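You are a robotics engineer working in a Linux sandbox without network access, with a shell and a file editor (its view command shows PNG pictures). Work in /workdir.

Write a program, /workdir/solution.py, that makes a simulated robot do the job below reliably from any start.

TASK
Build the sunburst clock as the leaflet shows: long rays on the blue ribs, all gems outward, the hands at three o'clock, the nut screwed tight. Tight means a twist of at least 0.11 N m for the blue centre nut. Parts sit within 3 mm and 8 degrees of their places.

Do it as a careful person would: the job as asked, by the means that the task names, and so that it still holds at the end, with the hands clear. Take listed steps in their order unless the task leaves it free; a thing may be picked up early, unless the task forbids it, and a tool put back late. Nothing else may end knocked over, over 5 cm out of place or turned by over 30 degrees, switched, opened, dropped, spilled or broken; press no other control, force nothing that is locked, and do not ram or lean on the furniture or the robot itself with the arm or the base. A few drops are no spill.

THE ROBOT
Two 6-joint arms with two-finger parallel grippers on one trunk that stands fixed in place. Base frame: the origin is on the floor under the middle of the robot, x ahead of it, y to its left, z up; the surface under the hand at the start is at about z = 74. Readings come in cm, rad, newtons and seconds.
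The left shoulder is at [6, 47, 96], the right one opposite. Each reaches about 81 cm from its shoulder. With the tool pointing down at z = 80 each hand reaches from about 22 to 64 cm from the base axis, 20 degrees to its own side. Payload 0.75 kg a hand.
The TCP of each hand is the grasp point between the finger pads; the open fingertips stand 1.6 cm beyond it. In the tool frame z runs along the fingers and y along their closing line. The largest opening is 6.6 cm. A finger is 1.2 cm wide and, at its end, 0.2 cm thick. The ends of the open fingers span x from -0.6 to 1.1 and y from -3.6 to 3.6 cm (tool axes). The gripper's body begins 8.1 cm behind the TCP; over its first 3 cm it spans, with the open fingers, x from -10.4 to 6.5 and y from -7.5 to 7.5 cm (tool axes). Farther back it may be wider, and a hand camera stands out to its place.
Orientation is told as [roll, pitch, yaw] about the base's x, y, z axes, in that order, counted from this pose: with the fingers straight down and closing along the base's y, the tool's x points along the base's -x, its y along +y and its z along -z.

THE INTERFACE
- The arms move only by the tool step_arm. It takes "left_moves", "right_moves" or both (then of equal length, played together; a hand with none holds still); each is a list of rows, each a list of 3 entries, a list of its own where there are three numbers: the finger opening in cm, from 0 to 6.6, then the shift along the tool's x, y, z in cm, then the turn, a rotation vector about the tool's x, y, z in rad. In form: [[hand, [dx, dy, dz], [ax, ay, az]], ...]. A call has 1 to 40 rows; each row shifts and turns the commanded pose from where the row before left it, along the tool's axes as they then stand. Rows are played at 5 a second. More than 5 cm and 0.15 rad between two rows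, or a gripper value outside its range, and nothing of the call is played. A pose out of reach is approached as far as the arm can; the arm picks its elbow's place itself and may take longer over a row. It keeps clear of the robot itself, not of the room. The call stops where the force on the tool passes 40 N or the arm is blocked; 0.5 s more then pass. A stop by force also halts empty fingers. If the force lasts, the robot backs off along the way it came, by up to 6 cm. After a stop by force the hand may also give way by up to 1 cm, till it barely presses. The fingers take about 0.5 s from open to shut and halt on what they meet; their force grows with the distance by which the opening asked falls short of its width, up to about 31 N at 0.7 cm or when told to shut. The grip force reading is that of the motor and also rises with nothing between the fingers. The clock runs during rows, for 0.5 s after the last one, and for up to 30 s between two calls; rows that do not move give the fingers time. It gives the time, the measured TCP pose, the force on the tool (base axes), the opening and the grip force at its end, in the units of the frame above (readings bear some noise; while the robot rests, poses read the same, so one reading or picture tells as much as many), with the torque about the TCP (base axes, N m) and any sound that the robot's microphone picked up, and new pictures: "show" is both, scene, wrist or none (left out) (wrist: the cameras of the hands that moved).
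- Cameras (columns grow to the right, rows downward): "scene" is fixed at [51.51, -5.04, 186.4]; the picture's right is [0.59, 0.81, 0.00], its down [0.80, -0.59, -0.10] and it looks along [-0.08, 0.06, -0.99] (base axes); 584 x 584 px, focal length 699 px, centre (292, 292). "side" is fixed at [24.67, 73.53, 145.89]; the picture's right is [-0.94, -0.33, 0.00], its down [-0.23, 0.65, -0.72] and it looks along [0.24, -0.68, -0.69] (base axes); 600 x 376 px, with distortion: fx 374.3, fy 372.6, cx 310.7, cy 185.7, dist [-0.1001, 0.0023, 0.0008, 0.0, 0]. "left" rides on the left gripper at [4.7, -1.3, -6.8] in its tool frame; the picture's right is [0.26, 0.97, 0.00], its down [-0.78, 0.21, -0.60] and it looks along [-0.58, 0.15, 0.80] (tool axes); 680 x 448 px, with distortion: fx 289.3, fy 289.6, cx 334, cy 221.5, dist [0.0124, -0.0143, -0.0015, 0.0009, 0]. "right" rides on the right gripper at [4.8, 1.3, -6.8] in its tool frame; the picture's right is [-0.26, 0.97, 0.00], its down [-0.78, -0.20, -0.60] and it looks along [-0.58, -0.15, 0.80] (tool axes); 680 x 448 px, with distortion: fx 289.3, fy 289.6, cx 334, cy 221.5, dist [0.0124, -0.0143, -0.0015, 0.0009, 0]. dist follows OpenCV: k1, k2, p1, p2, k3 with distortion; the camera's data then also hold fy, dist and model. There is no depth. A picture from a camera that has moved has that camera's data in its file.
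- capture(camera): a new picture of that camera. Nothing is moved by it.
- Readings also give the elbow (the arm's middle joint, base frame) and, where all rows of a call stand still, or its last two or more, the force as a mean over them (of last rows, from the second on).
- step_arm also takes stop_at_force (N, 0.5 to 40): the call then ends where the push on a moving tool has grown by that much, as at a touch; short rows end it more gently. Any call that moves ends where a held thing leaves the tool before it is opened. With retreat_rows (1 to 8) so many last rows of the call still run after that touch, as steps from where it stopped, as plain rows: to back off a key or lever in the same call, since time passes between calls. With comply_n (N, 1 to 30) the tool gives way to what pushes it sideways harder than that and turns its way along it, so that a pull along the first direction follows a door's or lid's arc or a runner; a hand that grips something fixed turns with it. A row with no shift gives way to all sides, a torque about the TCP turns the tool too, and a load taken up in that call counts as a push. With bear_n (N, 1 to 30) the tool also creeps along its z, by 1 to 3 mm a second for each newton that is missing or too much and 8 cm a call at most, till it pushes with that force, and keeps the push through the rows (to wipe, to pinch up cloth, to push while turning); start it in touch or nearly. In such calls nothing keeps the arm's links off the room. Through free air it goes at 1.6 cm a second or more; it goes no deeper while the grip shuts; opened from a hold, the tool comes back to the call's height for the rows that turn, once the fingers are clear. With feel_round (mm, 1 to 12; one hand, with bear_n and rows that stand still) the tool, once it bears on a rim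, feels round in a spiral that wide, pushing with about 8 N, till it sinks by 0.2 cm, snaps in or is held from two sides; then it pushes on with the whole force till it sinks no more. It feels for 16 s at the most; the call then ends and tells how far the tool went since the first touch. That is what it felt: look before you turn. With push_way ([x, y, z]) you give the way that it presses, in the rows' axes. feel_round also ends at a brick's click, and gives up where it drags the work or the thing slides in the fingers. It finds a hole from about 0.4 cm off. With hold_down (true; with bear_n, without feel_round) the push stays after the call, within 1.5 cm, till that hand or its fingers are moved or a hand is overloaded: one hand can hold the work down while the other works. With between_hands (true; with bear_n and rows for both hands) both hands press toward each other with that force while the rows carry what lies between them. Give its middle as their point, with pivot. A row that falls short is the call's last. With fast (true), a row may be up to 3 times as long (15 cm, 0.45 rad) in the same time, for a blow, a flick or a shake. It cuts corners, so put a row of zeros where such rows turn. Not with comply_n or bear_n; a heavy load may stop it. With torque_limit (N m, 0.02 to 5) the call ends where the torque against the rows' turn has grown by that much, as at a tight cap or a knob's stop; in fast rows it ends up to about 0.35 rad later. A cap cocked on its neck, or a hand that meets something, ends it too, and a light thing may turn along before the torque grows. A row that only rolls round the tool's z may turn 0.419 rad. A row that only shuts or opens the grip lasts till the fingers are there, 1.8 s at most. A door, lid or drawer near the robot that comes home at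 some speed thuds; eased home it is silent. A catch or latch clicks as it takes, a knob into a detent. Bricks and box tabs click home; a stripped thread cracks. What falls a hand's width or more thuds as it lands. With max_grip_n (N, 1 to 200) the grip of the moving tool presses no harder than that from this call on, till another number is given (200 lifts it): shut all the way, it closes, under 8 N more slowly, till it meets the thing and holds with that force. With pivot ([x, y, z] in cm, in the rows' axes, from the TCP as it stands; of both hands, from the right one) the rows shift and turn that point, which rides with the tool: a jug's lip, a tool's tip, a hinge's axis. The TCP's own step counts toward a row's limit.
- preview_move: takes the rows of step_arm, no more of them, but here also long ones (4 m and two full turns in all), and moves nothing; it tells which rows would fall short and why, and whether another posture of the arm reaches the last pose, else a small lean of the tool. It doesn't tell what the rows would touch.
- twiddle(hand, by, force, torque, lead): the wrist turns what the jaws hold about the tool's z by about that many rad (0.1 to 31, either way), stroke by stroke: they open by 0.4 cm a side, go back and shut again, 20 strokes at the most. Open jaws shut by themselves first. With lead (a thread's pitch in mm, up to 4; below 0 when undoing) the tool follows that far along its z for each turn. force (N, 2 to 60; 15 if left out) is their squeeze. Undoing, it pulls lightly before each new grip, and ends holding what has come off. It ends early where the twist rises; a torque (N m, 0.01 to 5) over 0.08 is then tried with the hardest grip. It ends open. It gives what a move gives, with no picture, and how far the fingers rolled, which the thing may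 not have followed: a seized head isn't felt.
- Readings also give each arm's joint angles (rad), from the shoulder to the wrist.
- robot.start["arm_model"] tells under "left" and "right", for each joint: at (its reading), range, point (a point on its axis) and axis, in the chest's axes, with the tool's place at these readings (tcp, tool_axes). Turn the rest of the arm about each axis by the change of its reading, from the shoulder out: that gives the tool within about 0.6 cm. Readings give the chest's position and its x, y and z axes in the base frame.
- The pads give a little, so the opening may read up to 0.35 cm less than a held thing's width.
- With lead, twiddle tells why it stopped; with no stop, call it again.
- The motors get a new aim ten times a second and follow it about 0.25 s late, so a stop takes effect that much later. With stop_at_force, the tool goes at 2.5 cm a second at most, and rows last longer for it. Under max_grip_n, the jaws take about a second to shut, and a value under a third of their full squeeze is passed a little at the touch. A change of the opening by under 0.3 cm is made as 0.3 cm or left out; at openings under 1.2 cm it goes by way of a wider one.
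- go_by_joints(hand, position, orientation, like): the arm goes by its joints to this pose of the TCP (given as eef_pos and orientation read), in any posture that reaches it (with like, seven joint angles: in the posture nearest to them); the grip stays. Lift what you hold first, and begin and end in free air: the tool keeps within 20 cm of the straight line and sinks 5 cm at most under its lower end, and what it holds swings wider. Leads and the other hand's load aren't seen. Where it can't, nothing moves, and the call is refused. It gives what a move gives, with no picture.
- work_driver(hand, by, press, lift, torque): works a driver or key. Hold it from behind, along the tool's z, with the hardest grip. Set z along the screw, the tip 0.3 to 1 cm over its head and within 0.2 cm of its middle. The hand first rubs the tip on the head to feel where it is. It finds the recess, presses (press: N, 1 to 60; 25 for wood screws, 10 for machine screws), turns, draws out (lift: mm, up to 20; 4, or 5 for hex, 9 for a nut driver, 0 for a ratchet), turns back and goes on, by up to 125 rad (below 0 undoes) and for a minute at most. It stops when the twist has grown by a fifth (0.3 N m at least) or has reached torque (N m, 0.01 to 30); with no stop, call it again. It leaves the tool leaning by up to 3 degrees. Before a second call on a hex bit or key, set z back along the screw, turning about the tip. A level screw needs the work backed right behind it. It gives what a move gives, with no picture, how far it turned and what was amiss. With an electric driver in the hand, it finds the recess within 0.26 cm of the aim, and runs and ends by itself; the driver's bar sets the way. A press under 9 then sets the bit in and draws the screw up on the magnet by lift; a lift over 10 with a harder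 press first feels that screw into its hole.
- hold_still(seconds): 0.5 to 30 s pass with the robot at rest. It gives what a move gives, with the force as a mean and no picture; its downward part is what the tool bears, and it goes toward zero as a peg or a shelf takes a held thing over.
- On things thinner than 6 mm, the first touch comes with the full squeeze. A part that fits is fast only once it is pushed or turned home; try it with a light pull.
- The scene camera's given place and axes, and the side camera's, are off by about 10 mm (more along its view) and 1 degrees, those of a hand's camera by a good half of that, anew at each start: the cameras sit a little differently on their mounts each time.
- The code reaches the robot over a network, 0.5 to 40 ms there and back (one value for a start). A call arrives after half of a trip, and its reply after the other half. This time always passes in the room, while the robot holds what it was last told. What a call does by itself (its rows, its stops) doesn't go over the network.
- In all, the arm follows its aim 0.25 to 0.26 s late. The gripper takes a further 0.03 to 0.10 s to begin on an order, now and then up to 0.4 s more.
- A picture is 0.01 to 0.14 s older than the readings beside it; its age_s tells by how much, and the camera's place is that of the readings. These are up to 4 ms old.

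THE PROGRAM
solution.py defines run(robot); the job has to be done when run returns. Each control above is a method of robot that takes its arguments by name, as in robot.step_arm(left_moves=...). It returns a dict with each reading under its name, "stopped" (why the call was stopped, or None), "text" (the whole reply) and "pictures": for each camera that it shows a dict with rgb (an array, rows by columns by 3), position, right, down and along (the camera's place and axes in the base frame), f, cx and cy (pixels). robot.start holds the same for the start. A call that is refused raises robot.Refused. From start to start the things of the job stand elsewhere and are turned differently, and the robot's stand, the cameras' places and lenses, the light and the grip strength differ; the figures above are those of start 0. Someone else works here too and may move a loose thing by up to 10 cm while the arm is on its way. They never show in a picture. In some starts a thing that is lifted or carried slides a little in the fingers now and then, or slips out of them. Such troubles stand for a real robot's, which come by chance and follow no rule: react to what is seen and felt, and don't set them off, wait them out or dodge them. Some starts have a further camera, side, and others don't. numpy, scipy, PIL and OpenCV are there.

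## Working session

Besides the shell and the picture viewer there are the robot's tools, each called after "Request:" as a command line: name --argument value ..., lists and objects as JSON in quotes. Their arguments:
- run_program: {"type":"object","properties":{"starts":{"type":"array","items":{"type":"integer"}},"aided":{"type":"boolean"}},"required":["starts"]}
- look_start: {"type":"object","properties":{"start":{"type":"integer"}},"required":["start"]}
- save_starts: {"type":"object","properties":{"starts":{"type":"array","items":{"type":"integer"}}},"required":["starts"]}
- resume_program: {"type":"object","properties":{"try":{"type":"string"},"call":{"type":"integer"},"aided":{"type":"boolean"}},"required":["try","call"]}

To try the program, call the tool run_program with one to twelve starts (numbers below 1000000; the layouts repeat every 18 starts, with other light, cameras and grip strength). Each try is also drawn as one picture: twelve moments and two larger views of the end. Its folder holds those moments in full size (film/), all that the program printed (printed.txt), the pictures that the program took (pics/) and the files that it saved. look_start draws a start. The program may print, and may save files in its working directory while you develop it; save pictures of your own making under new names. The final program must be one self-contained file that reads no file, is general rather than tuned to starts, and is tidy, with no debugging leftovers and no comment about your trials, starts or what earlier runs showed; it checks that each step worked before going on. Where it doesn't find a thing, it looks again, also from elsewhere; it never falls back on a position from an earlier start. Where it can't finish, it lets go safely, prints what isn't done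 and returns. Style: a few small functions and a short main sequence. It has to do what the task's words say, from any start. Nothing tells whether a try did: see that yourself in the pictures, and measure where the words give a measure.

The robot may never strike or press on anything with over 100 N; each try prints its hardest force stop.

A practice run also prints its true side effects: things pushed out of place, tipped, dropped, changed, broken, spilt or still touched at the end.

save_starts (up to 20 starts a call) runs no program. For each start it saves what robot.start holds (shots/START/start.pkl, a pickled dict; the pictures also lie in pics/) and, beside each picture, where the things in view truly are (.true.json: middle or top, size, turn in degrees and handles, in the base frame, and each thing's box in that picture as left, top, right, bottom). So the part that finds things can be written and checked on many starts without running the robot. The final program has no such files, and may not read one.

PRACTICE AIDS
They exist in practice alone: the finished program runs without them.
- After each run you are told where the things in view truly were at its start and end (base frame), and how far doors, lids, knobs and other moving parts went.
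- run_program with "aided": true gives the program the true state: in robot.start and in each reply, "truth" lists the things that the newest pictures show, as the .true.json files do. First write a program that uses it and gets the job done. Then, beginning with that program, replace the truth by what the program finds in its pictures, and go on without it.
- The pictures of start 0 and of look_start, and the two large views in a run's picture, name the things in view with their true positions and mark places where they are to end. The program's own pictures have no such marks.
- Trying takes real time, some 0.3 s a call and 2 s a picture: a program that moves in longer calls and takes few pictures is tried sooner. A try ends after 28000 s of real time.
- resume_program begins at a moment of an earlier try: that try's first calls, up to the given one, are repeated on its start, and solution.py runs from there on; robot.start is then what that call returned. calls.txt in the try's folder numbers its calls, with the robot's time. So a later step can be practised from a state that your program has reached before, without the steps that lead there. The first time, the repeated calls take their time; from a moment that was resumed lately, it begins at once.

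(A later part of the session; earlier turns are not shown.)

```bash
cd /workdir; cat src/d_job.py
```

```text
# ---------------------------------------------------------------- keeping track of the parts

GEM_SEEN = 10
FLIPS = spins([0, np.pi])
PLAY = np.array([0.2, 0.2, 0.26, 0.14, 0.07, 0.2])   # the twist by which a seated part may seem to be off


def gem_showing(view, ray, at):
    """How clearly a view shows a ray's gem where a pose has it."""
    gem, colour = ray.shapes[-1]
    return min(fit([view], [(gem, c)], at, (0.25, 0.08, 0.1, 0.01, 0.01, 0.01), 4).score for c in {colour, DARK})


class Bench:
    """What is known of the clock and its parts. Built parts have their poses in the clock's frame."""

    def __init__(self, clock):
        self.clock, self.loose, self.built = clock, [], []
        self.mistaken = []   # parts that were not what and where they seemed to be

    @property
    def shapes(self):
        return CLOCK + [shape for part in self.built for shape in part.shapes]

    @property
    def rays(self):
        return [part for part in self.built if part.kind in RAYS]

    def terrain(self, without=None, margin=0.25):
        fixed = [BOARD, *RIM_AND_LEAFLET, *(points for points, _ in self.shapes)]
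        loose = [points for part in self.loose if part is not without for points, _ in part.shapes]
        return Terrain(self.clock, [apply(self.clock, points) for points in fixed] + loose + TRUNK, margin)

    def free_seats(self, kind):
        return [seat for seat in kind.seats if not any(part.pose is seat for part in self.built)]

    def missing(self):
        return [kind for kind in ORDER for _ in self.free_seats(kind)]

    def accept(self, part, slack):
        """Counts a loose part as built if it is due and lies on a free seat. A nut there may be on its thread."""
        limits = (1.1, 1.1, 1.8, 1, 1, np.inf) if part.kind is NUT else slack * PLAY
        for seat in self.free_seats(part.kind) * (part.kind in (*RAYS, self.missing()[0])):
            if (abs(twist(inv(self.clock @ seat) @ part.pose)) < limits).all():
                part.pose = seat
                self.loose.remove(part)
                self.built.append(part)
                return True
        return False

    def reject(self, part, at):
        part.pose = at
        self.built.remove(part)
        self.loose.append(part)

    def on_clock(self, part):
        return apart(part.pose, self.clock) < 12 and part.pose[2, 3] > self.clock[2, 3] - 1

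    def dial_astray(self):
        return any(part.kind is DIAL and self.on_clock(part) for part in self.loose)

    def blank(self, view):
        """Takes the built rays out of a view while others are sought, lest they pass for loose ones."""
        for part in self.built * any(map(self.free_seats, RAYS)):
            view.hide([(corners(part.kind.shapes) * (1.05, 1.3, 1), None)], self.clock @ part.pose)
        return view

    def find_parts(self, views):
        """Takes the best matches that do not lie on one another as the loose parts."""
        matches, wanted, self.loose = [], self.missing(), []
        for view, look in product(map(self.blank, views), [k for k in (*ORDER, *FALLEN.values()) if k.upright in wanted]):
            kind = look.upright
            centre = apply(self.clock, np.array([[-3.5, 0, MAT - kind.bottom]]))[0]
            weight = (1.15 if kind is LONG else 1) * (1 if look is kind else 0.5)
            for score, at in search(view, look.shapes, centre, (18.5, 52)):
                doubts = sum(p.kind is kind and norm((p.pose - at)[:2, 3]) < 2.5 for p in self.mistaken)
                matches.append((score * weight * 0.75 ** doubts, Part(kind, at)))
        ground, taken = self.terrain(), []
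        for _, part in sorted(matches, key=lambda match: -match[0]):
            inner = apply(part.pose, corners(part.kind.shapes) * (0.7, 0.7, 1))
            if part.kind in wanted and np.mean(Terrain(self.clock, taken).under(inner) > self.clock[2, 3] + MAT) < 0.4:
                wanted.remove(part.kind)
                taken.append(corners(part.shapes))
                self.loose.append(Part(part.kind, levelled(part.pose, np.median(ground.under(inner)) - part.kind.bottom)))

    def recognise(self, part, views):
        """Looks for a part round its supposed place, on whatever it may lie there. Returns a fit and a kind."""
        kind, below = part.kind.upright, self.terrain(part).under(corners(part.shapes))
        floors = {round(z, 1) for z in (part.pose[2, 3] + part.kind.bottom, *np.quantile(below, (0.2, 0.8), method="nearest"))}

        def best_match(look):
            return max((search(views[0], look.shapes, (*part.pose[:2, 3], floor - look.bottom), (3, 3), 0.2)[0]
                        for floor in floors), key=lambda match: match[0])[1]

        def merit(found, look):
            if kind in RAYS:
                return found.score + 3 * max(gem_showing(views[0], look, found.pose), GEM_SEEN)
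            return found.score * found.support * (1.2 if look is kind else 1)

        if kind in RAYS:
            starts = [Part(ray, at) for ray in RAYS if self.free_seats(ray)
                      for look in (ray, FALLEN[ray]) for at in best_match(look) @ FLIPS]
        else:
            starts = [Part(kind, best_match(kind))]
        if kind is NUT:
            starts += [Part(FALLEN[NUT], at) for at in best_match(FALLEN[NUT]) @ FLIPS]
        return max(((self.measure(start, views), start.kind) for start in starts), key=lambda pair: merit(*pair))

    def measure(self, part, views):
        """A part's pose in some views; that it lies flat on the mat or the table is the likelier."""
        kind = part.kind
        rest = Terrain(self.clock, [apply(self.clock, BOARD)]).under(part.pose[:3, 3]) - kind.bottom
        flat = fit(views, kind.shapes, levelled(part.pose, rest), (0.3, 0.3, 0.1, 0.01, 0.01, 0.1), 6)
        free = fit(views, kind.shapes, part.pose, (0.5, 0.5, 0.6, 0.15, 0.25, 0.1), 12)
        return free if free.score > 1.08 * flat.score + 3 and free.pose[2, 3] > rest - 0.6 else flat

    def locate(self, part, views, anew=False):
        """Sets a part's pose from some views, and if it is sought anew its kind too. Tells whether they show it."""
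        found, kind = self.recognise(part, views) if anew else (self.measure(part, views), part.kind)
        if found.support < (0.4 if kind is kind.upright else 0.5) or found.last_support < 0.3:
            return False
        part.kind, part.pose = kind, found.pose
        self.loose = [p for p in self.loose if p is part or apart(p.pose, part.pose) > 1]
        return True

    def confirm(self, part, views, anew=False):
        if not self.locate(part, views, anew):
            raise self.doubt(part)

    def doubt(self, part):
        """Notes that a part is not what or where it seemed to be. Returns the mishap."""
        self.mistaken.append(Part(part.kind.upright, part.pose))
        return Mishap(f"the {part.kind.name} cannot be taken from where it seemed to be")

    def freer_side(self, part):
        """Where something lies close beside a ray, its freer side as a sign along its y; else 0."""
        sides = apply(part.pose, box([0], np.linspace(-2.2, 2.2, 12), [0.2]))
        blocked = self.terrain(part).under(sides) > sides[:, 2]
        return np.sign(blocked[:6].sum() - blocked[6:].sum()) * (part.kind.upright in RAYS and not self.on_clock(part))

    def way_from_under(self, part):
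        """The shift that gets a part out from under the clock's rim and rays; mostly none."""
        roof = Terrain(self.clock, [apply(self.clock, points) for points, _ in self.shapes], margin=0.5)
        outward = (part.pose - self.clock)[:3, 3] * (1, 1, 0)
        shifts = np.outer(np.arange(0, 7, 0.5), outward / (norm(outward) + 1e-9))
        clear = roof.under(corners(part.shapes) + shifts[:, None]).max(1) < self.clock[2, 3] - 1
        return shifts[clear.argmax() * (part.pose[2, 3] < self.clock[2, 3] - 0.5)]

    def follow_clock(self, view):
        """The clock body stands loose, so it is measured again before each part goes on."""
        found = fit([view], self.shapes, self.clock, (0.2, 0.2, 0.1, 0.003, 0.003, 0.015), 8)
        if found.support > 0.5:
            self.clock = levelled(found.pose, self.clock[2, 3])

    def measure_built(self, parts, views):
        """Fits built parts in some views, each of which is first put right by the clock that it shows."""
        for view in views:
            found = fit([view], self.shapes, self.clock, (0.3, 0.3, 0.2, 0.01, 0.01, 0.02), 10)
            view.place = self.clock @ inv(found.pose) @ view.place
        for part in parts:
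            later = [p for p in self.built[self.built.index(part) + 1:] if p.kind not in RAYS]
            cover = [(apply(inv(part.pose), points), None) for p in later for points, _ in p.shapes]
            yield fit(views, part.kind.shapes + cover, self.clock @ part.pose, (0.3, 0.2, 0.25, 0.05, 0.08, 0.12), 10)

    def free_spots(self, part):
        """Some poses on the mat where a part can be put down, most of them between the arms, and their costs."""
        kind, tipped = part.kind, turn(*part.kind.righting)
        points = apply(tipped, corners(kind.shapes))
        low, high = points.min(0) - (0.3, 1.4, 0), points.max(0) + (0.3, 1.4, 0)
        room = box(np.linspace(low[0], high[0], 14), np.linspace(low[1], high[1], 9), [low[2] + 0.3])
        spots = pose(np.array([[x, y, MAT - low[2], 0, 0, heading] for x, y, heading in
                               product(np.arange(-13, 9, 1.5), np.arange(-39, 40, 2), ANY_WAY[::2])]))
        spots = self.clock @ spots[(abs(apply(spots, points)[..., :2]) < BOARD.max(0)[:2] - 1.5).all((1, 2))]
        spots = spots[self.terrain(part).depth(spots, room) < 0]
        spots = spots[np.argsort(random.random(len(spots)) * (abs(spots[:, 1, 3]) + 5))[:300]]
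        cramped = self.terrain(part, margin=1.5).depth(spots, room) > 0
        return spots @ tipped, 3 * cramped + 0.03 * apart(spots, self.clock)


# ---------------------------------------------------------------- choosing grips

TILTS = np.radians([0, 6, -6, 12, -12, 19, -19, 26, -26, 33, -33])
PAD = pose(0.33, 0, 1.25)   # the middle of the fingertips' faces, in the tool frame
HOVER = 1.8                 # height over a part, or over its seat's entry, for the last look
RELAY_COST = 5              # of putting a part down for another grip or the other hand
IMPOSSIBLE = 40


@cache
def grips(kind):
    """Tool poses in a part's frame, with the fingertips just above its floor, and a cost for each."""
    poses, costs = [], []
    for heading, offset, tilt in product(kind.headings, kind.offsets, TILTS):
        height = kind.floor + 0.2 + 0.35 * np.cos(tilt) + 0.5 * abs(np.sin(tilt))
        poses.append(pose(offset, 0, height, 0, 0, heading) @ turn(y=tilt) @ DOWN @ inv(PAD) @ pose(0.25 * (kind is NUT)))
        costs.append(0.3 * abs(offset + 1.5) + 20 * abs(tilt) * (kind is NUT))
    return np.array(poses), np.array(costs)


def rolled(kind, at):
    return at @ np.array([turn(x=roll) for roll in kind.rolls])


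def hold_costs(arms, kind, tools, lift, terrain):
    """What it costs each arm to hold a kind of part at some tool poses, given in an array of any shape."""
    flat = tools.reshape(-1, 4, 4)
    clash = 15 * np.maximum(terrain.depth(flat, gripper_points(kind.width + 1.3)), 0)
    return np.array([arm.strain(flat, lift) + clash for arm in arms]).reshape(len(arms), *tools.shape[:-2])


def grip_costs(arms, kind, at, lift, terrain):
    """What it costs to hold a part at a pose: by arm, grip and roll."""
    poses, own = grips(kind)
    tools = rolled(kind, at) @ poses[:, None]
    lopsided = 15 * abs(tools[..., 2, 1])
    return hold_costs(arms, kind, tools, lift, terrain) + own[:, None] / 2 + lopsided + 5 * np.abs(kind.rolls)


def pick_costs(arms, bench, part):
    return grip_costs(arms, part.kind, part.pose, HOVER, bench.terrain(part))


def seat_costs(arms, bench, kind, seat, part=None):
    places = bench.clock @ seat @ spins((-0.6, 0.6) if kind is NUT else [0])
    return np.max([grip_costs(arms, kind, at, kind.entry + HOVER, bench.terrain(part)) for at in places], 0)


def choose(arms, bench, parts, active):
    """The next of some like parts and its seat, paired so that few parts have to change hands."""
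    kind = parts[0].kind.upright
    seats = bench.free_seats(kind)
    for part in parts:
        if part.kind is not kind or bench.on_clock(part):
            return part, min(seats, key=lambda seat: apart(bench.clock @ seat, part.pose))
    picks = np.array([pick_costs(arms, bench, part).min(-1) for part in parts])[:, None]
    puts = np.array([seat_costs(arms, bench, kind, seat).min(-1) for seat in seats])[None]
    costs = np.minimum((picks + puts).min(-1), picks.min(-1) + puts.min((-2, -1))[..., None] + RELAY_COST)
    swap = [100 * (arm is not active) for arm in arms]
    i, j = min(zip(*linear_sum_assignment(costs.min(-1))),
               key=lambda pair: costs[pair].min() + swap[costs[pair].argmin()])
    return parts[i], seats[j]


@dataclass
class Route:
    arm: Arm
    tool: np.ndarray   # its pose at the part, in the part's frame
    grip: np.ndarray   # the same once the fingers have shut
    spot: np.ndarray   # where the part is put down on the way, or None
    cost: float


def route(arms, bench, part, seat):
    """The cheapest way to move a part to its seat, or to a spot from which it can go there."""
    kind, (poses, own), spot = part.kind, grips(part.kind), None
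    pick, put = pick_costs(arms, bench, part), seat_costs(arms, bench, kind.upright, seat, part).min(-1)
    costs = pick.min(-1) + put if kind is kind.upright else np.inf
    if np.min(costs) > pick.min() + put.min() + RELAY_COST:
        (spots, extra), terrain = bench.free_spots(part), bench.terrain(part)
        there = np.stack([hold_costs(arms, kind, at @ poses, HOVER, terrain) for at in spots], 1) + own / 2
        first, second = pick.min(-1)[:, None] + there, (put[:, None] + there if kind is kind.upright else 0 * there)
        totals = first.min((0, 2)) + second.min((0, 2)) + extra
        if totals.min() + RELAY_COST / 2 < np.min(costs):
            costs, spot = first[:, totals.argmin()], spots[totals.argmin()]
    side, grip = np.unravel_index(costs.argmin(), costs.shape)
    roll = turn(x=kind.rolls[pick[side, grip].argmin()])
    return Route(arms[side], roll @ poses[grip], poses[grip], spot, costs.min())


def stroke(arm, axis, grip):
    """The longest run of turns, clockwise about an upright axis, that an arm can make with a grip."""
    turns = spins(np.radians(np.arange(360, -360, -15)))
    runs = np.split(turns, np.flatnonzero(arm.strain(axis @ turns @ grip, 1) > 8))
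    return max((run[1:20] for run in runs), key=len)


# ---------------------------------------------------------------- handling

SEATED = 0.3   # a part that stays less than this above its seat is home
THREAD = 0.5   # how far the nut goes down on its thread
SNUG, TIGHT = 0.17, 0.3   # N m as the wrist reads it, which is up to 0.05 more than the nut gets
< truncated lines 282-381 >
...shift @ view.place
        self.bench.find_parts([view])

    def survey(self, closely=False):
        """Finds the loose parts anew with the scene camera, and if asked with the hands' cameras too."""
        views = [self.scene()]
        for y in (-42, -26, -10, 6, 22, 38) * closely:
            views.append(self.look_from(self.arms[y < 0], self.bench.clock @ pose(-8, y + 2, 17) @ turn(y=-0.45) @ DOWN))
        self.bench.find_parts(views)
        self.pending = None

    def inspect(self, parts):
        """Measures built parts from three sides. Returns their fits."""
        arm = self.active or self.arms[0]
        views = [self.look_from(arm, tool) for tool in clock_views(arm, self.bench.clock)[::3]]
        return list(self.bench.measure_built(parts, views))

    def recheck(self, parts):
        """Counts built parts as loose again unless they prove to be home. Tells whether all do."""
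        bench = self.bench
        faulty = [(part, found.pose) for part, found in zip(parts, self.inspect(parts))
                  if found.support < 0.35 or (abs(twist(inv(bench.clock @ part.pose) @ found.pose)) > PLAY).any()]
        for part, at in faulty:
            bench.reject(part, at)
            self.pending = None
        return not faulty

    def use(self, arm):
        """Only one arm is over the table at a time."""
        if self.active not in (None, arm):
            self.travel(self.active, self.active.home)
            self.active.settle()
        self.active = arm

    def travel(self, arm, tool, margin=2.0, drop=0.0, opening=None):
        """Goes up, across and down to a tool pose, no higher than it takes to clear everything."""
        self.use(arm)
        points = np.vstack([gripper_points(max(arm.opening, opening or 0)), *([corners(self.held.shapes)] if self.held else [])])
        level = max(arm.aimed[2, 3], tool[2, 3] + drop)
        ends = np.array([raised(m, level - m[2, 3]) for m in (arm.aimed, tool)])
        path = arm.forward(arm.line(*arm.inverse(ends), 0.7))
        up, over = raised(ends, max(self.bench.terrain(margin=1.5).depth(path, points).max() + margin, 0))
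        stops = [up] * 2 * (apart(up, arm.aimed) > 0.3).item() + [over] * 2 * (apart(over, tool) > 0.3).item()
        arm.move(*stops, tool, opening=opening, wait=2)
        if apart(arm.tool, arm.aimed) > 2:
            arm.rebase()

    def look_from(self, arm, tool):
        """The view from a tool pose, or from the nearest one at which the arm stands steady."""
        self.travel(arm, arm.forward(arm.inverse(tool, STEADY)), margin=2.5, opening=OPEN)
        return arm.look()

    def look_aslant(self, part):
        """The view of a part from the handier of its two sides, and the number of that side."""
        tools = levelled(part.pose, part.pose[2, 3]) @ FLIPS @ turn(z=np.pi / 2) @ turn(y=-0.25) @ DOWN @ pose(4.5, 0, -14)
        costs = np.array([arm.strain(tools, 0) for arm in self.arms])
        i, side = np.unravel_index(costs.argmin(), costs.shape)
        return self.look_from(self.arms[i], tools[side]), side

    def find(self, part, seat):
        """Looks at a part from above till it is well in the picture, and from the side in case of doubt."""
        bench = self.bench
        for _ in range(3):
            way, supposed = route(self.arms, bench, part, seat), replace(part)
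            above = part.pose @ way.tool
            above[:3, 3] = part.pose[:3, 3] - above[:3, :3] @ (-2.3, -3 * np.sign(way.arm.mount[1, 3]), 9.5)
            views = [bench.blank(self.look_from(way.arm, above))]
            if not bench.locate(part, views, anew=True):
                views = [bench.blank(self.look_aslant(part)[0])]
                bench.confirm(part, views, anew=True)
            if part.kind.upright is not supposed.kind.upright:
                bench.doubt(supposed)
            elif apart(part.pose, supposed.pose) < 1.8:
                break
        if part.kind in RAYS and gem_showing(views[0], part.kind, part.pose) < GEM_SEEN:
            self.find_top(part, views[0])
        elif part.pose[2, 2] < 0.99 or part.kind is FALLEN[NUT]:
            views.append(self.look_aslant(part)[0])
            bench.confirm(part, views, anew=part.kind.upright is NUT)
        return views

    def find_top(self, part, first_view):
        """Looks at a fallen ray from one side to learn which way its top faces: a gem shows at one end only."""
        ray, part.kind = part.kind, FALLEN[part.kind]
        view, side = self.look_aslant(part)
        self.bench.confirm(part, [first_view, view])
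        plain, gem = sorted(gem_showing(view, ray, at) for at in part.pose @ FLIPS[side] @ turn(x=np.pi / 2) @ FLIPS)
        part.pose = part.pose @ FLIPS[side if gem - plain / 2 > GEM_SEEN else 1 - side]

    def pick(self, part, seat):
        """Looks at a part twice and grips it. Returns its route, or None if it is not to be carried now."""
        bench, wanted = self.bench, part.kind.upright
        views = self.find(part, seat)
        if part.kind.upright is not wanted or (
                bench.accept(part, slack=2.5) and (part.kind is NUT or self.recheck([part]))):
            return None
        way = route(self.arms, bench, part, seat)
        if way.cost > IMPOSSIBLE:
            raise bench.doubt(part)
        arm = way.arm
        self.travel(arm, raised(part.pose @ way.tool, HOVER), drop=2.5, opening=part.kind.width + 1.4)
        bench.confirm(part, [*views, arm.look()])
        if not take_part(arm, part, part.pose @ way.tool, bench.freer_side(part)):
            self.pending = part, seat
            return None
        bench.loose.remove(part)
        self.held = Part(part.kind, inv(way.grip))
        self.held.pose[[0, 2], 3] = (inv(arm.tool) @ part.pose)[[0, 2], 3]
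        self.check_grip()
        if (shift := bench.way_from_under(part)).any():
            arm.move(raised(arm.aimed, 0.4), pose(*shift[:2], 0.4) @ arm.aimed, step=1.0)
        return way

    def check_grip(self):
        if abs(self.active.width - self.held.kind.width) > 0.4:
            raise Mishap(f"the {self.held.kind.name} is not in the hand")

    def look_at_held(self):
        """Measures the held part, which may have slid, and the clock. Returns the part's pose in the hand."""
        self.check_grip()
        view, pad = self.active.look(), self.active.tool @ PAD
        shapes = placed(self.held.shapes, inv(PAD))
        still = fit([view], shapes, pad, (0.25, 0.06, 0.15, 0.015, 0.05, 0.03), 8)
        slid = fit([view], shapes, pad, (0.8, 0.06, 0.5, 0.015, 0.2, 0.03), 40)
        found = slid if slid.score > 1.15 * still.score + 10 else still
        if max(still.support, slid.support) < 0.3 or apart(found.pose, pad) > 0.8:
            raise Mishap(f"the {self.held.kind.name} has slid too far in the hand")
        self.bench.follow_clock(view.hide(shapes, found.pose))
        return inv(self.active.tool) @ found.pose @ inv(PAD) @ self.held.pose

    def seat(self, seat):
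        """Lowers the held part onto its seat. Returns the height left, or None if it will not go on."""
        arm, kind, in_hand = self.active, self.held.kind, self.held.pose

        def tool():
            tools = rolled(kind, self.bench.clock @ seat) @ inv(in_hand)
            return tools[(arm.strain(tools, HOVER) + 20 * np.abs(kind.rolls)).argmin()]

        for _ in range(3):
            self.travel(arm, raised(tool(), kind.entry + HOVER), margin=1.2, drop=2.0)
            in_hand = self.look_at_held()
            if norm(arm.wrist(tool())) > REACH:
                break
            height = lower(arm, tool(), kind.entry)
            if height < max(kind.entry - 0.6, SEATED):
                return height
        return None

    def put_down(self, spot=None):
        """Lays the held part on a spot of the mat, or else on the handiest free one."""
        arm, kind, grip = self.active, self.held.kind, inv(self.held.pose)
        if spot is None:
            spots, costs = self.bench.free_spots(self.held)
            costs += hold_costs([arm], kind, spots @ grip, HOVER, self.bench.terrain())[0]
            spot = spots[(costs + 0.05 * apart(spots, arm.tool)).argmin()]
        self.travel(arm, raised(spot @ grip, HOVER), drop=2.5)
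        for height in (0.7, -0.1):
            arm.glide(raised(spot @ grip, height))
        part = self.let_go()
        part.kind, part.pose = kind.upright, levelled(spot, self.bench.clock[2, 3] + MAT - kind.upright.bottom)
        return part

    def let_go(self):
        """Opens the hand and draws it back. Returns the part, which now counts as loose."""
        arm, part = self.active, replace(self.held, pose=self.active.tool @ self.held.pose)
        self.held = None
        self.bench.loose.append(part)
        arm.grip(part.kind.width + 1.0)
        back = pose(*-1.5 * arm.tool[:2, 2] * (part.kind is not part.kind.upright)) @ arm.aimed
        arm.move(back, raised(back, 5), step=2.5, wait=2)
        return part

    def fit_next(self, kind):
        """Brings one part of a kind to its seat, or a step nearer to it."""
        parts = [part for part in self.bench.loose if part.kind.upright is kind]
        if not parts:
            raise Mishap(f"no {kind.name} is to be seen")
        resumed = self.pending and self.pending[0] in parts
        part, seat = self.pending if resumed else choose(self.arms, self.bench, parts, self.active)
        self.pending = None
        way = self.pick(part, seat)
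        if way is None:
            return
        direct = way.spot is None and not (kind is DIAL and self.bench.on_clock(part))   # the rays get a look first
        turns = stroke(way.arm, self.bench.clock @ seat, way.grip) if kind is NUT and direct else [np.eye(4)]
        height = self.seat(seat @ turns[0]) if direct else None
        if height is None:
            self.pending = self.put_down(way.spot), seat
            return
        home = self.bench.clock @ seat
        if kind is NUT:
            with suppress(Mishap):
                screw(way.arm, home, turns)
        part = self.let_go()
        found = fit([way.arm.look()], kind.shapes, home, (0.3, 0.3, 0.15, 0.03, 0.08, 0.08), 10)
        part.pose = found.pose
        if height > SEATED or found.support < 0.4 or not self.bench.accept(part, slack=1.5):
            self.pending = part, seat

    @property
    def nut(self):
        return raised(self.bench.clock @ NUT.seats[0], -THREAD / 2)

    def turn_nut(self, arm, grip, turns):
        """Looks at the nut, grips it for a stroke and lets go. Tells whether it came tight."""
        self.travel(arm, raised(self.nut @ turns[0] @ grip, HOVER + THREAD), margin=0.5, opening=NUT.width + 1.2)
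        view = arm.look()
        self.bench.follow_clock(view)
        found = fit([view], NUT.shapes, self.nut, (0.15, 0.15, 0.4, 0.02, 0.02, 0.3), 10)
        if found.support < 0.3:
            self.bench.built.pop()
            raise Mishap("the nut has come off the post")
        arm.take(self.nut @ turns[0] @ grip)
        tight = abs(arm.width - NUT.width) < 0.4 and screw(arm, self.nut, turns)
        arm.grip(NUT.width + 1.2)
        if tight and found.pose[2, 3] > self.nut[2, 3]:
            raise Mishap("the nut jams high on its thread")
        return tight

    def drag(self):
        """The angle by which the nut has taken the hands along, clockwise."""
        hands = [part for part in self.bench.built if part.kind in HANDS]
        return max(-twist(inv(self.bench.clock @ part.pose) @ found.pose)[5]
                   for part, found in zip(hands, self.inspect(hands)))

    def tighten(self):
        """Screws the nut down till two strokes running find it tight. That takes the hands along in their
        play; easing the nut by a few degrees brings them back, and leaves it about twice as tight as asked."""
        arms = sorted(self.arms, key=lambda arm: arm is not self.active)
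        arm, grip = max(product(arms, grips(NUT)[0][:7]), key=lambda choice: len(stroke(choice[0], self.nut, choice[1])))
        turns = stroke(arm, self.nut, grip)
        if any(all(self.turn_nut(arm, grip, turns) for _ in range(2)) for _ in range(200 // len(turns))):
            drag = self.drag()
            for angle in (0.35, 0.45, 0.55, 0.65):
                if drag > ASKEW:
                    self.turn_nut(arm, grip, turns[:4][-1] @ spins((0, angle)))
                    drag = self.drag()
            self.tight = drag < 1.5 * ASKEW

    def free_hand(self):
        """Gets the active hand empty and clear, whatever it was doing."""
        arm = self.active
        if self.held and abs(arm.width - self.held.kind.width) < 0.4:
            self.put_down()
        elif arm:
            self.held = None
            arm.grip(min(arm.width + 1, OPEN))
            arm.move(raised(arm.tool, 4), step=2.5)

    def next_step(self, doubtful):
        """The rays are rechecked when in doubt, and before and after the dial goes on. It comes off again for them."""
        bench, due = self.bench, self.bench.missing()[0]
        if bench.rays and not bench.dial_astray() and (due in (DIAL, HOUR) or (doubtful and due in RAYS)):
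            if not self.recheck(bench.rays) and due is HOUR:
                bench.reject(bench.built[-1], bench.clock @ DIAL.seats[0])
                raise Mishap("a ray is missing under the dial")
        self.fit_next(DIAL if bench.dial_astray() else bench.missing()[0])

    def steps_left(self):
        return [f"fit the {kind.name}" for kind in self.bench.missing()] + ["tighten the nut"] * (not self.tight)

    def build(self):
        """Does one step after another, looking round anew after each mishap."""
        fewest, vain_rounds, upset = len(self.steps_left()), 0, False
        while self.steps_left():
            try:
                if upset:
                    self.free_hand()
                    self.survey(closely=vain_rounds % 4 == 3)
                upset = False
                if self.bench.missing():
                    self.next_step(doubtful=vain_rounds % 4 == 3)
                else:
                    self.tighten()
            except Mishap:
                upset = True
            left = len(self.steps_left())
            vain_rounds, fewest = (vain_rounds + 1) * (left >= fewest), min(left, fewest)
            if vain_rounds > 16:
                raise Stuck("a step fails again and again")
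        if not self.recheck(self.bench.rays):
            raise Stuck("a ray has come off under the finished hands")

    def withdraw(self):
        """Lets go of whatever is held and takes the hands clear."""
        for _ in range(3):
            with suppress(Mishap, self.robot.Refused):
                self.free_hand()
                return self.use(None)


def run(robot):
    job = Job(robot)
    try:
        job.start()
        job.build()
    except (Stuck, Mishap, robot.Refused) as reason:
        print(f"Stopped because {reason}. Not done:", ", ".join(job.steps_left()))
    job.withdraw()
```

```bash
cd /workdir; sed -n 278,385p src/d_job.py
```

```text
SEATED = 0.3   # a part that stays less than this above its seat is home
THREAD = 0.5   # how far the nut goes down on its thread
SNUG, TIGHT = 0.17, 0.3   # N m as the wrist reads it, which is up to 0.05 more than the nut gets
ASKEW = 0.09   # a hand that is turned by more than this is worth straightening


def lower(arm, tool, entry):
    """Works a held part down to a tool pose, circling where it catches. Returns the way left."""
    lag = pose(np.mean([arm.glide(raised(tool, entry + above)) for above in (1.0, 0.4)], 0))
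    height, aim, stalls = entry + 0.4, entry + 0.3, 0
    while height > SEATED * min(0.5 + stalls / 4, 1) and stalls < 4:
        radius, goal = 0.15 + 0.07 * stalls, max(height - 0.8, -0.4)
        angles = random.uniform(0, 2 * np.pi) + np.linspace(0, 2 * np.pi, 7)
        circle = [pose(radius * np.cos(a), radius * np.sin(a), h) for a, h in zip(angles, np.linspace(aim, goal, 7))]
        arm.move(*(np.array([*circle, pose(0, 0, goal)]) @ tool @ lag))
        off = (arm.tool - tool)[:3, 3]
        before, height = height, max(off[2], norm(off[:2]))
        stalled = height > before - 0.2
        aim, stalls = (height + 0.1, stalls + 1) if stalled else (goal, 0)
    return height


def feel_down(arm, tool):
    """Goes down in small steps toward a tool pose. Tells whether the fingers have room to get there."""
    for _ in range(25):
        arm.move(raised(arm.aimed, -0.1))
        height = (arm.tool - tool)[2, 3]
        if height < 0.2 or arm.push > 12:
            break
    return height < 0.27


def draw_out(arm, ray, tool, side):
    """Pinches as much of a ray as the fingers can get at, or bears on its top, and draws it to one side."""
    shift = pose(*1.4 * side * ray.pose[:2, 1])
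    arm.grip(0)
    if arm.width < 0.5:
        feel_down(arm, tool)
    arm.move(shift @ arm.aimed, step=0.3)
    arm.grip(arm.width + 1.0)
    arm.move(raised(arm.aimed, 4), step=2.5)
    ray.pose = shift @ ray.pose


def take_part(arm, part, tool, side):
    """Grips a part. If it has no room on one side, it may only get drawn to the other. Tells whether it is gripped."""
    if not side:
        arm.take(tool)
        return True
    tool = pose(*0.2 * side * part.pose[:2, 1]) @ tool
    for height in (1.7, 1.3):
        arm.glide(raised(tool, height))
    if feel_down(arm, tool):
        arm.grip(0)
        return True
    draw_out(arm, part, tool, side)
    return False


def screw(arm, axis, turns):
    """Makes a stroke with the gripped nut, step by step and pushing lightly. Tells whether it came tight."""
    push, grip = pose(*(arm.aimed - arm.tool)[:3, 3]), inv(axis @ turns[0]) @ arm.tool
    snug_steps = 0
    for tool in raised(push, -0.3) @ axis @ turns[1:] @ grip:
        arm.move(tool)
        snug_steps += arm.torque > SNUG
        if arm.torque > TIGHT or snug_steps == 3:
            return True
    return False


class Job:
    def __init__(self, robot):
        self.robot, self.arms = robot, [Arm(robot, "left"), Arm(robot, "right")]
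        self.bench, self.scene_shift = Bench(pose(46, 0, 74 - TABLE)), np.eye(4)
        self.active = None    # the arm that is over the table
        self.held = None      # the part in its hand, posed in the tool frame
        self.pending = None   # a part that was put down on the way, and its seat
        self.tight = False

    def scene(self):
        self.use(None)
        picture = self.robot.capture(camera="scene")["pictures"]["scene"]
        return View(picture, self.scene_shift @ camera_place(picture))

    def start(self):
        """Finds the clock body and calibrates both arms and the scene camera on it."""
        for arm in self.arms:
            arm.move(raised(arm.aimed, 5), arm.home)
            arm.settle()
        view = self.scene()
        guess = search(view, CLOCK, self.bench.clock[:3, 3], (25, 35), turns=np.radians(np.arange(-45, 45, 3)))[0][1]
        seen = fit([view], CLOCK, guess, (0.5, 0.5, 2, 0.005, 0.005, 0.05), 4)
        if seen.support < 0.5:
            raise Stuck("the clock body is not to be seen")
        self.bench.clock, shots = guess, {arm: [] for arm in self.arms}
        for arm in self.arms:
            for tool in clock_views(arm, guess):
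                self.travel(arm, tool, margin=3)
                shots[arm].append((arm.joints, arm.picture()))
        self.bench.clock = calibrate(self.arms, guess, shots)
        self.scene_shift = self.bench.clock @ inv(seen.pose)
        view.place = self.scene_shift @ view.place
        self.bench.find_parts([view])

    def survey(self, closely=False):
        """Finds the loose parts anew with the scene camera, and if asked with the hands' cameras too."""
```

```bash
cd /workdir; cat src/b_vision.py; cat src/z_shim.py
```

```text
# ---------------------------------------------------------------- seeing

def camera_place(picture):
    axes = np.array([picture["right"], picture["down"], picture["along"]]).T
    return pose(*picture["position"], *Rotation.from_matrix(axes).as_rotvec())


def fill(canvas, spots, value):
    hull = cv2.convexHull(np.clip(spots * 16, -1e5, 1e5).round().astype(np.int32))
    cv2.fillConvexPoly(canvas, hull, value, shift=4)


class View:
    """An undistorted picture and its camera's place. A fourth layer marks the usable pixels."""

    def __init__(self, picture, place):
        self.place, self.f, self.centre = place, picture["f"], np.array([picture["cx"], picture["cy"]])
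        lens = np.array([[self.f, 0, picture["cx"]], [0, picture.get("fy", self.f), picture["cy"]], [0, 0, 1]])
        ideal = lens.copy()
        ideal[1, 1] = self.f
        image = np.dstack([picture["rgb"], np.ones(picture["rgb"].shape[:2])]).astype(np.float32)
        self.image = cv2.undistort(image, lens, np.array(picture.get("dist", np.zeros(5))), None, ideal)

    def project(self, points):
        seen = apply(inv(self.place), points)
        return seen[..., :2] / np.maximum(seen[..., 2:], 0.3) * self.f + self.centre

    def hide(self, shapes, frame):
        mask = np.zeros(self.image.shape[:2], np.uint8)
        for points, _ in shapes:
            fill(mask, self.project(apply(frame, points)), 1)
        self.image[cv2.dilate(mask, np.ones((5, 5))) > 0, 3] = 0
        return self

    def from_above(self, xs, ys, z):
        """The picture as it falls on a level plane; rows follow y and columns x."""
        grid = np.stack(np.broadcast_arrays(xs[None], ys[:, None], z), -1)
        return pixels(self.image, self.project(grid))


def pixels(image, spots):
    return cv2.remap(image, spots.astype(np.float32), None, cv2.INTER_LINEAR)


class Outline:
    """Spots along the visible edges of some shapes in one view, and how they move with a twist."""

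    def __init__(self, view, shapes, frame, spacing):
        layers, found = np.full(view.image.shape[:2], -1, np.float32), []
        for layer, (points, colour) in enumerate(shapes):
            spots = view.project(apply(frame, points))
            fill(layers, spots, layer)
            loop = cv2.convexHull(spots.astype(np.float32), returnPoints=False)[:, 0]
            loop = np.r_[loop, loop[0]]
            sides = np.diff(spots[loop], axis=0)
            run = np.r_[0, np.cumsum(norm(sides, axis=1))]
            if colour:
                at = np.linspace(0, run[-1], 2 * int(np.clip(run[-1] / spacing, 8, 150)) + 1)[1::2]
                found.append(np.c_[np.array([np.interp(at, run, axis) for axis in points[loop].T]).T,
                                   sides[np.searchsorted(run, at) - 1, ::-1] * [1, -1],
                                   np.tile([*colour, layer], (len(at), 1))])
        points, normals, colours, layer = np.split(np.vstack(found), [3, 5, 8], axis=1)
        normals = normals / (norm(normals, axis=1, keepdims=True) + 1e-9)
        spots = view.project(apply(frame, points))
        near = spots + np.multiply.outer([-1.5, 1.5, 3], normals)
        keep = ((pixels(layers, near) <= layer.T) & (pixels(view.image, near)[..., 3] > 0.9)).all(0)
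        keep[0] |= not keep.any()
        self.view, self.spots, self.normals = view, spots[keep], normals[keep]
        self.colours = colours[keep].astype(np.float32)
        self.unsigned, self.certain = ~self.colours.any(1), norm(self.colours, axis=1) >= 1
        self.flow = (view.project(apply(frame @ pose(1e-4 * np.eye(6)), points[keep])) - self.spots) / 1e-4
        self.across = (self.flow * self.normals).sum(-1).T

    def contrast(self, moves, blur):
        """The step in colour across each spot, after each of some moves in the picture."""
        image = cv2.blur(self.view.image, (2 * blur + 1,) * 2)
        inner, outer = (pixels(image, moves + (self.spots + side * (blur + 0.5) * self.normals)) for side in (-1, 1))
        change = (inner - outer)[..., :3]
        steps = np.einsum("mnc,nc->mn", change, self.colours)
        steps[:, self.unsigned] = norm(change[:, self.unsigned], axis=-1) / 2
        return steps * (inner[..., 3] * outer[..., 3]) ** 2

    def on_edge(self):
        before, here, after = self.contrast(np.multiply.outer([-2.5, 0, 2.5], self.normals), 1)
        return (here > 12) & (here > before) & (here > after)


@dataclass
class Fit:
    pose: np.ndarray
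    support: float            # share of the outline that lies on an edge of the right colour
    last_support: float       # the same in the last view alone
    score: float
    information: np.ndarray   # inverse covariance of the pose's twist


def fit(views, shapes, guess, sigma, reach):
    """Moves a guessed pose, uncertain by the twist sigma or reach pixels, till the outlines match."""
    sigma, best = np.array(sigma), np.zeros((1, 6))
    for scale in np.geomspace(reach, 0.15, int(3 * np.log(reach / 0.15))):
        outlines = [Outline(view, shapes, guess @ pose(best[0]), 4 + scale) for view in views]
        across = np.vstack([o.across for o in outlines])
        spread = inv(6 * across.T @ across / len(across) / scale ** 2 + np.diag(2 / sigma ** 2))
        size = 600 if scale > 1 else 200
        trials = np.vstack([best, best[random.integers(len(best), size=size)]
                            + random.normal(size=(size, 6)) @ np.linalg.cholesky(spread).T])
        scores = -2 * ((trials / sigma) ** 2).sum(1)
        for o in outlines:
            steps = o.contrast(np.tensordot(trials - best[0], o.flow, 1), max(1, round(scale / 2)))
            scores += np.arcsinh(np.maximum(steps, -10) / 20).sum(1) * (1 + scale / 4)
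        best = trials[np.argsort(-scores)[:20 if scale > 1 else 5]]
    marks = [np.array([o.on_edge(), o.certain]) for o in outlines]
    on_edge, certain = np.hstack(marks)
    supports = [m.all(0).sum() / max(m[1].sum(), 20) for m in (np.hstack(marks), marks[-1])]
    return Fit(guess @ pose(best[0]), *supports, scores.max() - 0.4 * certain.sum(),
               across[on_edge].T @ across[on_edge] / 1.5 ** 2)


def stencil(group, cell, size):
    """How much of each cell some convex point sets cover, seen from above."""
    mask = np.zeros((8 * size + 4,) * 2, np.float32)
    for points in group:
        fill(mask, 4 * (points[:, :2] / cell + size) + 1.5, 1)
    return cv2.resize(mask, None, fx=0.25, fy=0.25, interpolation=cv2.INTER_AREA)


def search(view, shapes, centre, half, cell=0.25, turns=np.radians(np.arange(0, 360, 5))):
    """Level poses round centre at which the shapes match the picture, as (score, pose), best first."""
    size = int(norm(corners(shapes)[:, :2], axis=1).max() / cell) + 1
    xs, ys = (centre[i] + np.arange(-half[i] / cell - size, half[i] / cell + size) * cell for i in (0, 1))
    scores, total, frames = 0, 0, spins(turns)
    for colour in {colour for _, colour in shapes} - {None, ANY}:
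        group = [points for points, c in shapes if c == colour]
        plan = view.from_above(xs, ys, centre[2] + np.vstack(group)[:, 2].mean())
        slope = np.gradient(cv2.GaussianBlur(plan[..., :3] @ np.float32(colour), (0, 0), 0.7))
        slope = slope / (np.hypot(*slope) + 8) * cv2.erode(plan[..., 3], None)
        inflow = -np.gradient(slope[0], axis=0) - np.gradient(slope[1], axis=1)
        weight = sum(cv2.arcLength(cv2.convexHull(np.float32(p[:, :2] / cell)), True) for p in group) ** 0.5
        masks = [stencil([apply(frame, points) for points in group], cell, size) for frame in frames]
        scores += np.array([cv2.matchTemplate(inflow, mask, cv2.TM_CCORR) for mask in masks]) / weight
        total += weight
    top = scores.max(0)
    peaks = sorted(np.argwhere(top == cv2.dilate(top, np.ones((5, 5)))), key=lambda peak: -top[tuple(peak)])
    return [(top[j, i] / total, pose(xs[i + size], ys[j + size], centre[2], 0, 0, turns[scores[:, j, i].argmax()]))
            for j, i in peaks[:100]]




# ---- development shim
import pickle as _pk, time as _tm, sys as _sys, traceback as _tb
np.set_printoptions(precision=2, suppress=True, linewidth=200)
class _Log:
    def __init__(s, robot):
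        s.robot, s.start, s.Refused = robot, robot.start, robot.Refused
        s.f = open('log.pkl', 'wb'); s.n = 0; s.put('start', {}, robot.start)
    def put(s, name, kw, r):
        s.last = r if 'time' in r else getattr(s, 'last', dict(time=0)); r = dict(r); pics = {}
        for c, p in (r.get('pictures') or {}).items():
            p['n'] = (s.n, c); p = dict(p); p['png'] = cv2.imencode('.png', p.pop('rgb')[:, :, ::-1])[1].tobytes(); pics[c] = p
        r['pictures'] = pics
        _pk.dump(dict(n=s.n, call=name, kw=kw, reply=r, wall=_tm.time()), s.f); s.f.flush(); s.n += 1
        if name != 'start':
            extra = [l for l in r.get('text', '').split('\n') if l and not l.startswith(('left_', 'right_', 'chest', 'time', 'left joints', 'right joints', 'stops so far')) and 'pics/' not in l]
            if r.get('stopped') or (extra and name != 'capture'): _say('!!', name, r.get('stopped'), extra)
    def __getattr__(s, name):
        def call(**kw):
            r = getattr(s.robot, name)(**kw); s.put(name, kw, r); return r
        return call
_L = None
def _say(*a): print(f'[{_L.n - 1} {_L.last["time"]:.0f}s]', *a, file=_T, flush=True)
def _rec(**k): _pk.dump(dict(n=_L.n - 1, **k), _F); _F.flush()
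def _tw(m): t = twist(m); return np.r_[t[:3], np.degrees(t[3:])]
def _wrap(owner, name, after=None, before=None):
    old = getattr(owner, name)
    def new(*a, **k):
        if before: before(*a, **k)
        r = old(*a, **k)
        if after: after(r, *a, **k)
        return r
    setattr(owner, name, new)
def _kname(k): return k.name + ('' if k.upright is k else '~')
def _kindname(shapes):
    for k in [*ORDER, *FALLEN.values()]:
        if k.shapes is shapes: return _kname(k)
    return 'clock' if len(shapes) >= len(CLOCK) else 'gem' if len(shapes) == 1 and len(shapes[0][0]) == 24 else 'held'
def _state(job):
    K = [*ORDER, *FALLEN.values()]; P = lambda p: p and (K.index(p.kind), p.pose)
    return dict(clock=job.bench.clock, arms=[(a.offsets, a.mount, a.aim, a.lead, a.opening) for a in job.arms], active=job.active and job.active.side, shift=job.scene_shift,
             loose=[P(p) for p in job.bench.loose], built=[P(p) for p in job.bench.built], held=P(job.held))
def _restore(robot, run, n):
    f = open(f'/workdir/runs/{run}/fits.pkl', 'rb'); start = _pk.load(open(f'/workdir/runs/{run}/log.pkl', 'rb'))['reply']
    while True:
        st = _pk.load(f)
        if st['what'] == 'state' and st['n'] == n: break
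    now, robot.start = robot.start, start; job = Job(robot); robot.start = now
    K = [*ORDER, *FALLEN.values()]; P = lambda p: p and Part(K[p[0]], p[1])
    job.bench = Bench(st['clock']); job.scene_shift = st['shift']; job.bench.loose = [P(p) for p in st['loose']]; job.held = P(st['held'])
    job.bench.built = [Part(K[k], min(K[k].seats, key=lambda s: norm(s - m))) for k, m in st['built']]
    for a, v in zip(job.arms, st['arms']):
        a.offsets, a.mount, a.aim, a.lead, a.opening = v; a.read(now)
        if a.side == st['active']: job.active = a
    return job
def _install():
    me = type('M', (), {'__getattr__': lambda s, n: globals()[n], '__setattr__': lambda s, n, v: globals().__setitem__(n, v)})()
    _wrap(View, '__init__', lambda r, v, p, place: v.__dict__.update(n=p.get('n'), hidden=[]))
    _wrap(View, 'hide', lambda r, v, sh, fr: v.hidden.append((sh, fr)))
    def on_fit(r, views, shapes, guess, sigma, reach):
        name = _kindname(shapes); by = _sys._getframe(2).f_code.co_name
        _rec(what='fit', by=by, name=name, shapes=shapes, views=[(v.n, v.place, list(v.hidden)) for v in views], guess=guess, sigma=sigma, reach=reach, pose=r.pose, support=r.support, score=r.score)
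        _say('      fit', by, name, len(views), f'sup {r.support:.2f}/{r.last_support:.2f} sc {r.score:.0f}', 'at', r.pose[:3, 3], 'moved', _tw(inv(guess) @ r.pose))
    _wrap(me, 'fit', on_fit)
    _wrap(me, 'adjust', lambda r, arms, *a: _say('adjust', _tw(r), *[(np.degrees(x.offsets), x.mount[:3, 3]) for x in arms]))
    _wrap(Bench, 'find_parts', lambda r, b, v: (_say('parts', len(b.built), 'built', ' '.join(f'{p.kind.name}({p.pose[0,3]:.1f},{p.pose[1,3]:.1f},{np.degrees(np.arctan2(p.pose[1,0],p.pose[0,0])):.0f})' for p in b.loose))))
    _wrap(Bench, 'locate', lambda r, b, p, *v, **k: _say('   located' if r else '   NOT LOCATED', _kname(p.kind), _tw(p.pose), 'tilt %.0f' % np.degrees(np.arccos(min(p.pose[2, 2], 1)))))
    _wrap(Bench, 'accept', lambda r, b, p, slack: r and _say('BUILT', p.kind.name, len(b.built), slack))
    _wrap(Bench, 'reject', lambda r, b, p, at: _say('REJECT', p.kind.name, _tw(inv(b.clock) @ at)))
    _wrap(Job, 'drag', lambda r, job: _say('DRAG %.1f' % np.degrees(r)))
    def on_glide(r, arm, tool, **k):
        e = arm.tool @ inv(tool); _say('      glide', arm.side, tool[:3, 3], 'err mm', 10 * (arm.tool[:3, 3] - tool[:3, 3]), 'deg', _tw(e)[3:], 'lag', 10 * (arm.tool[:3, 3] - arm.aimed[:3, 3]), 'F', arm.reply[arm.side + '_wrist_force'])
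    _wrap(Arm, 'glide', on_glide)
    def on_move(r, arm, *tools, **k):
        fr = _sys._getframe(2)
        if fr.f_code.co_name == 'lower' and 'goal' in fr.f_locals:
            t = fr.f_locals['tool']; _say('      stage', 'goal %.2f' % fr.f_locals['goal'], 'err mm', 10 * (t[:3, :3].T @ (arm.tool - t)[:3, 3])[:2], 'h %.2f' % (arm.tool - t)[2, 3], 'F', arm.reply[arm.side + '_wrist_force'])
        if fr.f_code.co_name == 'screw': _say('      turn', 'j6 %.2f/%.2f' % (arm.joints[5], arm.aim[5]), 'torque %.2f' % arm.torque)
    _wrap(Arm, 'move', on_move)
    _wrap(me, 'lower', lambda r, arm, tool, entry: _say('   lower %.2f' % r, 'span %.1f' % norm(arm.wrist(tool))))
    _wrap(Arm, 'grip', lambda r, arm, o: _say('   grip', o, arm.width, arm.tool[:3, 3]))
    _wrap(me, 'screw', lambda r, arm, axis, turns: _say('   screw', r, len(turns), 'torque %.2f' % arm.torque, 'nut', (inv(axis) @ arm.tool @ pose(0, 0, 1.8))[:3, 3], 'w', arm.width, 'tilt %.0f' % np.degrees(np.arccos(-arm.tool[2, 2]))))
    _wrap(Job, 'tighten', lambda r, job: _say('TIGHT', job.tight), before=lambda job: _rec(what='state', **_state(job)))
    _wrap(Arm, 'rebase', before=lambda arm: _say('   rebase', _tw(inv(arm.tool) @ arm.aimed)))
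    _wrap(me, 'route', lambda r, arms, b, part, seat: _say('route', _kname(part.kind), part.pose[:3, 3], r.arm.side, 'grip', r.grip[:3, 3], 'tilt %.0f' % np.degrees(np.arccos(min(1, -r.grip[2, 2]))), 'to', seat[:2, 3], r.spot if r.spot is None else _tw(r.spot)))
    _wrap(Bench, 'way_from_under', lambda r, b, p: r.any() and _say('UNDER', r))
    _wrap(me, 'draw_out', lambda r, arm, ray, t, d: _say('SLID', d))
    _wrap(me, 'feel_down', lambda r, arm, tool: _say('FEEL', r, (arm.tool - tool)[:3, 3], arm.push))
    _wrap(Job, 'put_down', lambda r, job, *a: _say('PUT DOWN', r.kind.name, r.pose[:3, 3]))
    _wrap(Job, 'fit_next', before=lambda job, kind: (_rec(what='state', **_state(job)), _say('NEXT', kind.name)))
    _wrap(Job, 'seat', before=lambda job, seat: _rec(what='state', **_state(job)))
    for e in (Mishap, Stuck): e.__init__ = lambda s, *a: _say(type(s).__name__.upper(), *a)
_run = run
def run(robot):
    global _L, _T, _F
    _T, _F = open('trace.txt', 'w'), open('fits.pkl', 'wb'); _L = _Log(robot); _install(); t = _tm.process_time()
    try: _run(_L)
    except Exception: _tb.print_exc(file=_T); _T.flush(); raise
    print('cpu', round(_tm.process_time() - t), 'sim', _L.last['time'], 'calls', _L.n)
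```

```bash
cd /workdir/dev; time python3 sim.py 3 2>&1 | tail -8; cat /tmp/g1.py
```

```text
cpu 93 sim 1151.4000000000876 calls 700
seated 15 picks 71 screwed 40.80282109275515
import re,glob,numpy as np
np.set_printoptions(precision=1, suppress=True, linewidth=220)
for r in sorted(glob.glob('runs/033_*')):
    out={'left':[],'right':[]}; prev=False; reb=False
    for t in open(r+'/trace.txt'):
        pass
        m=re.search(r'glide (\w+) \[(.*?)\] err mm \[(.*?)\] deg \[(.*?)\] lag \[(.*?)\]',t)
        if m: out[m[1]].append(np.array(m[5].split(),float))
    print(r[5:], *[f"{s} n{len(v)} mean {np.mean(v,0)} sd {np.std(v,0)} zmin {np.min(v,0)[2]:.0f} zmax {np.max(v,0)[2]:.0f} |" for s,v in out.items() if v])
real	1m6.181s
user	1m33.075s
sys	0m1.027s
```

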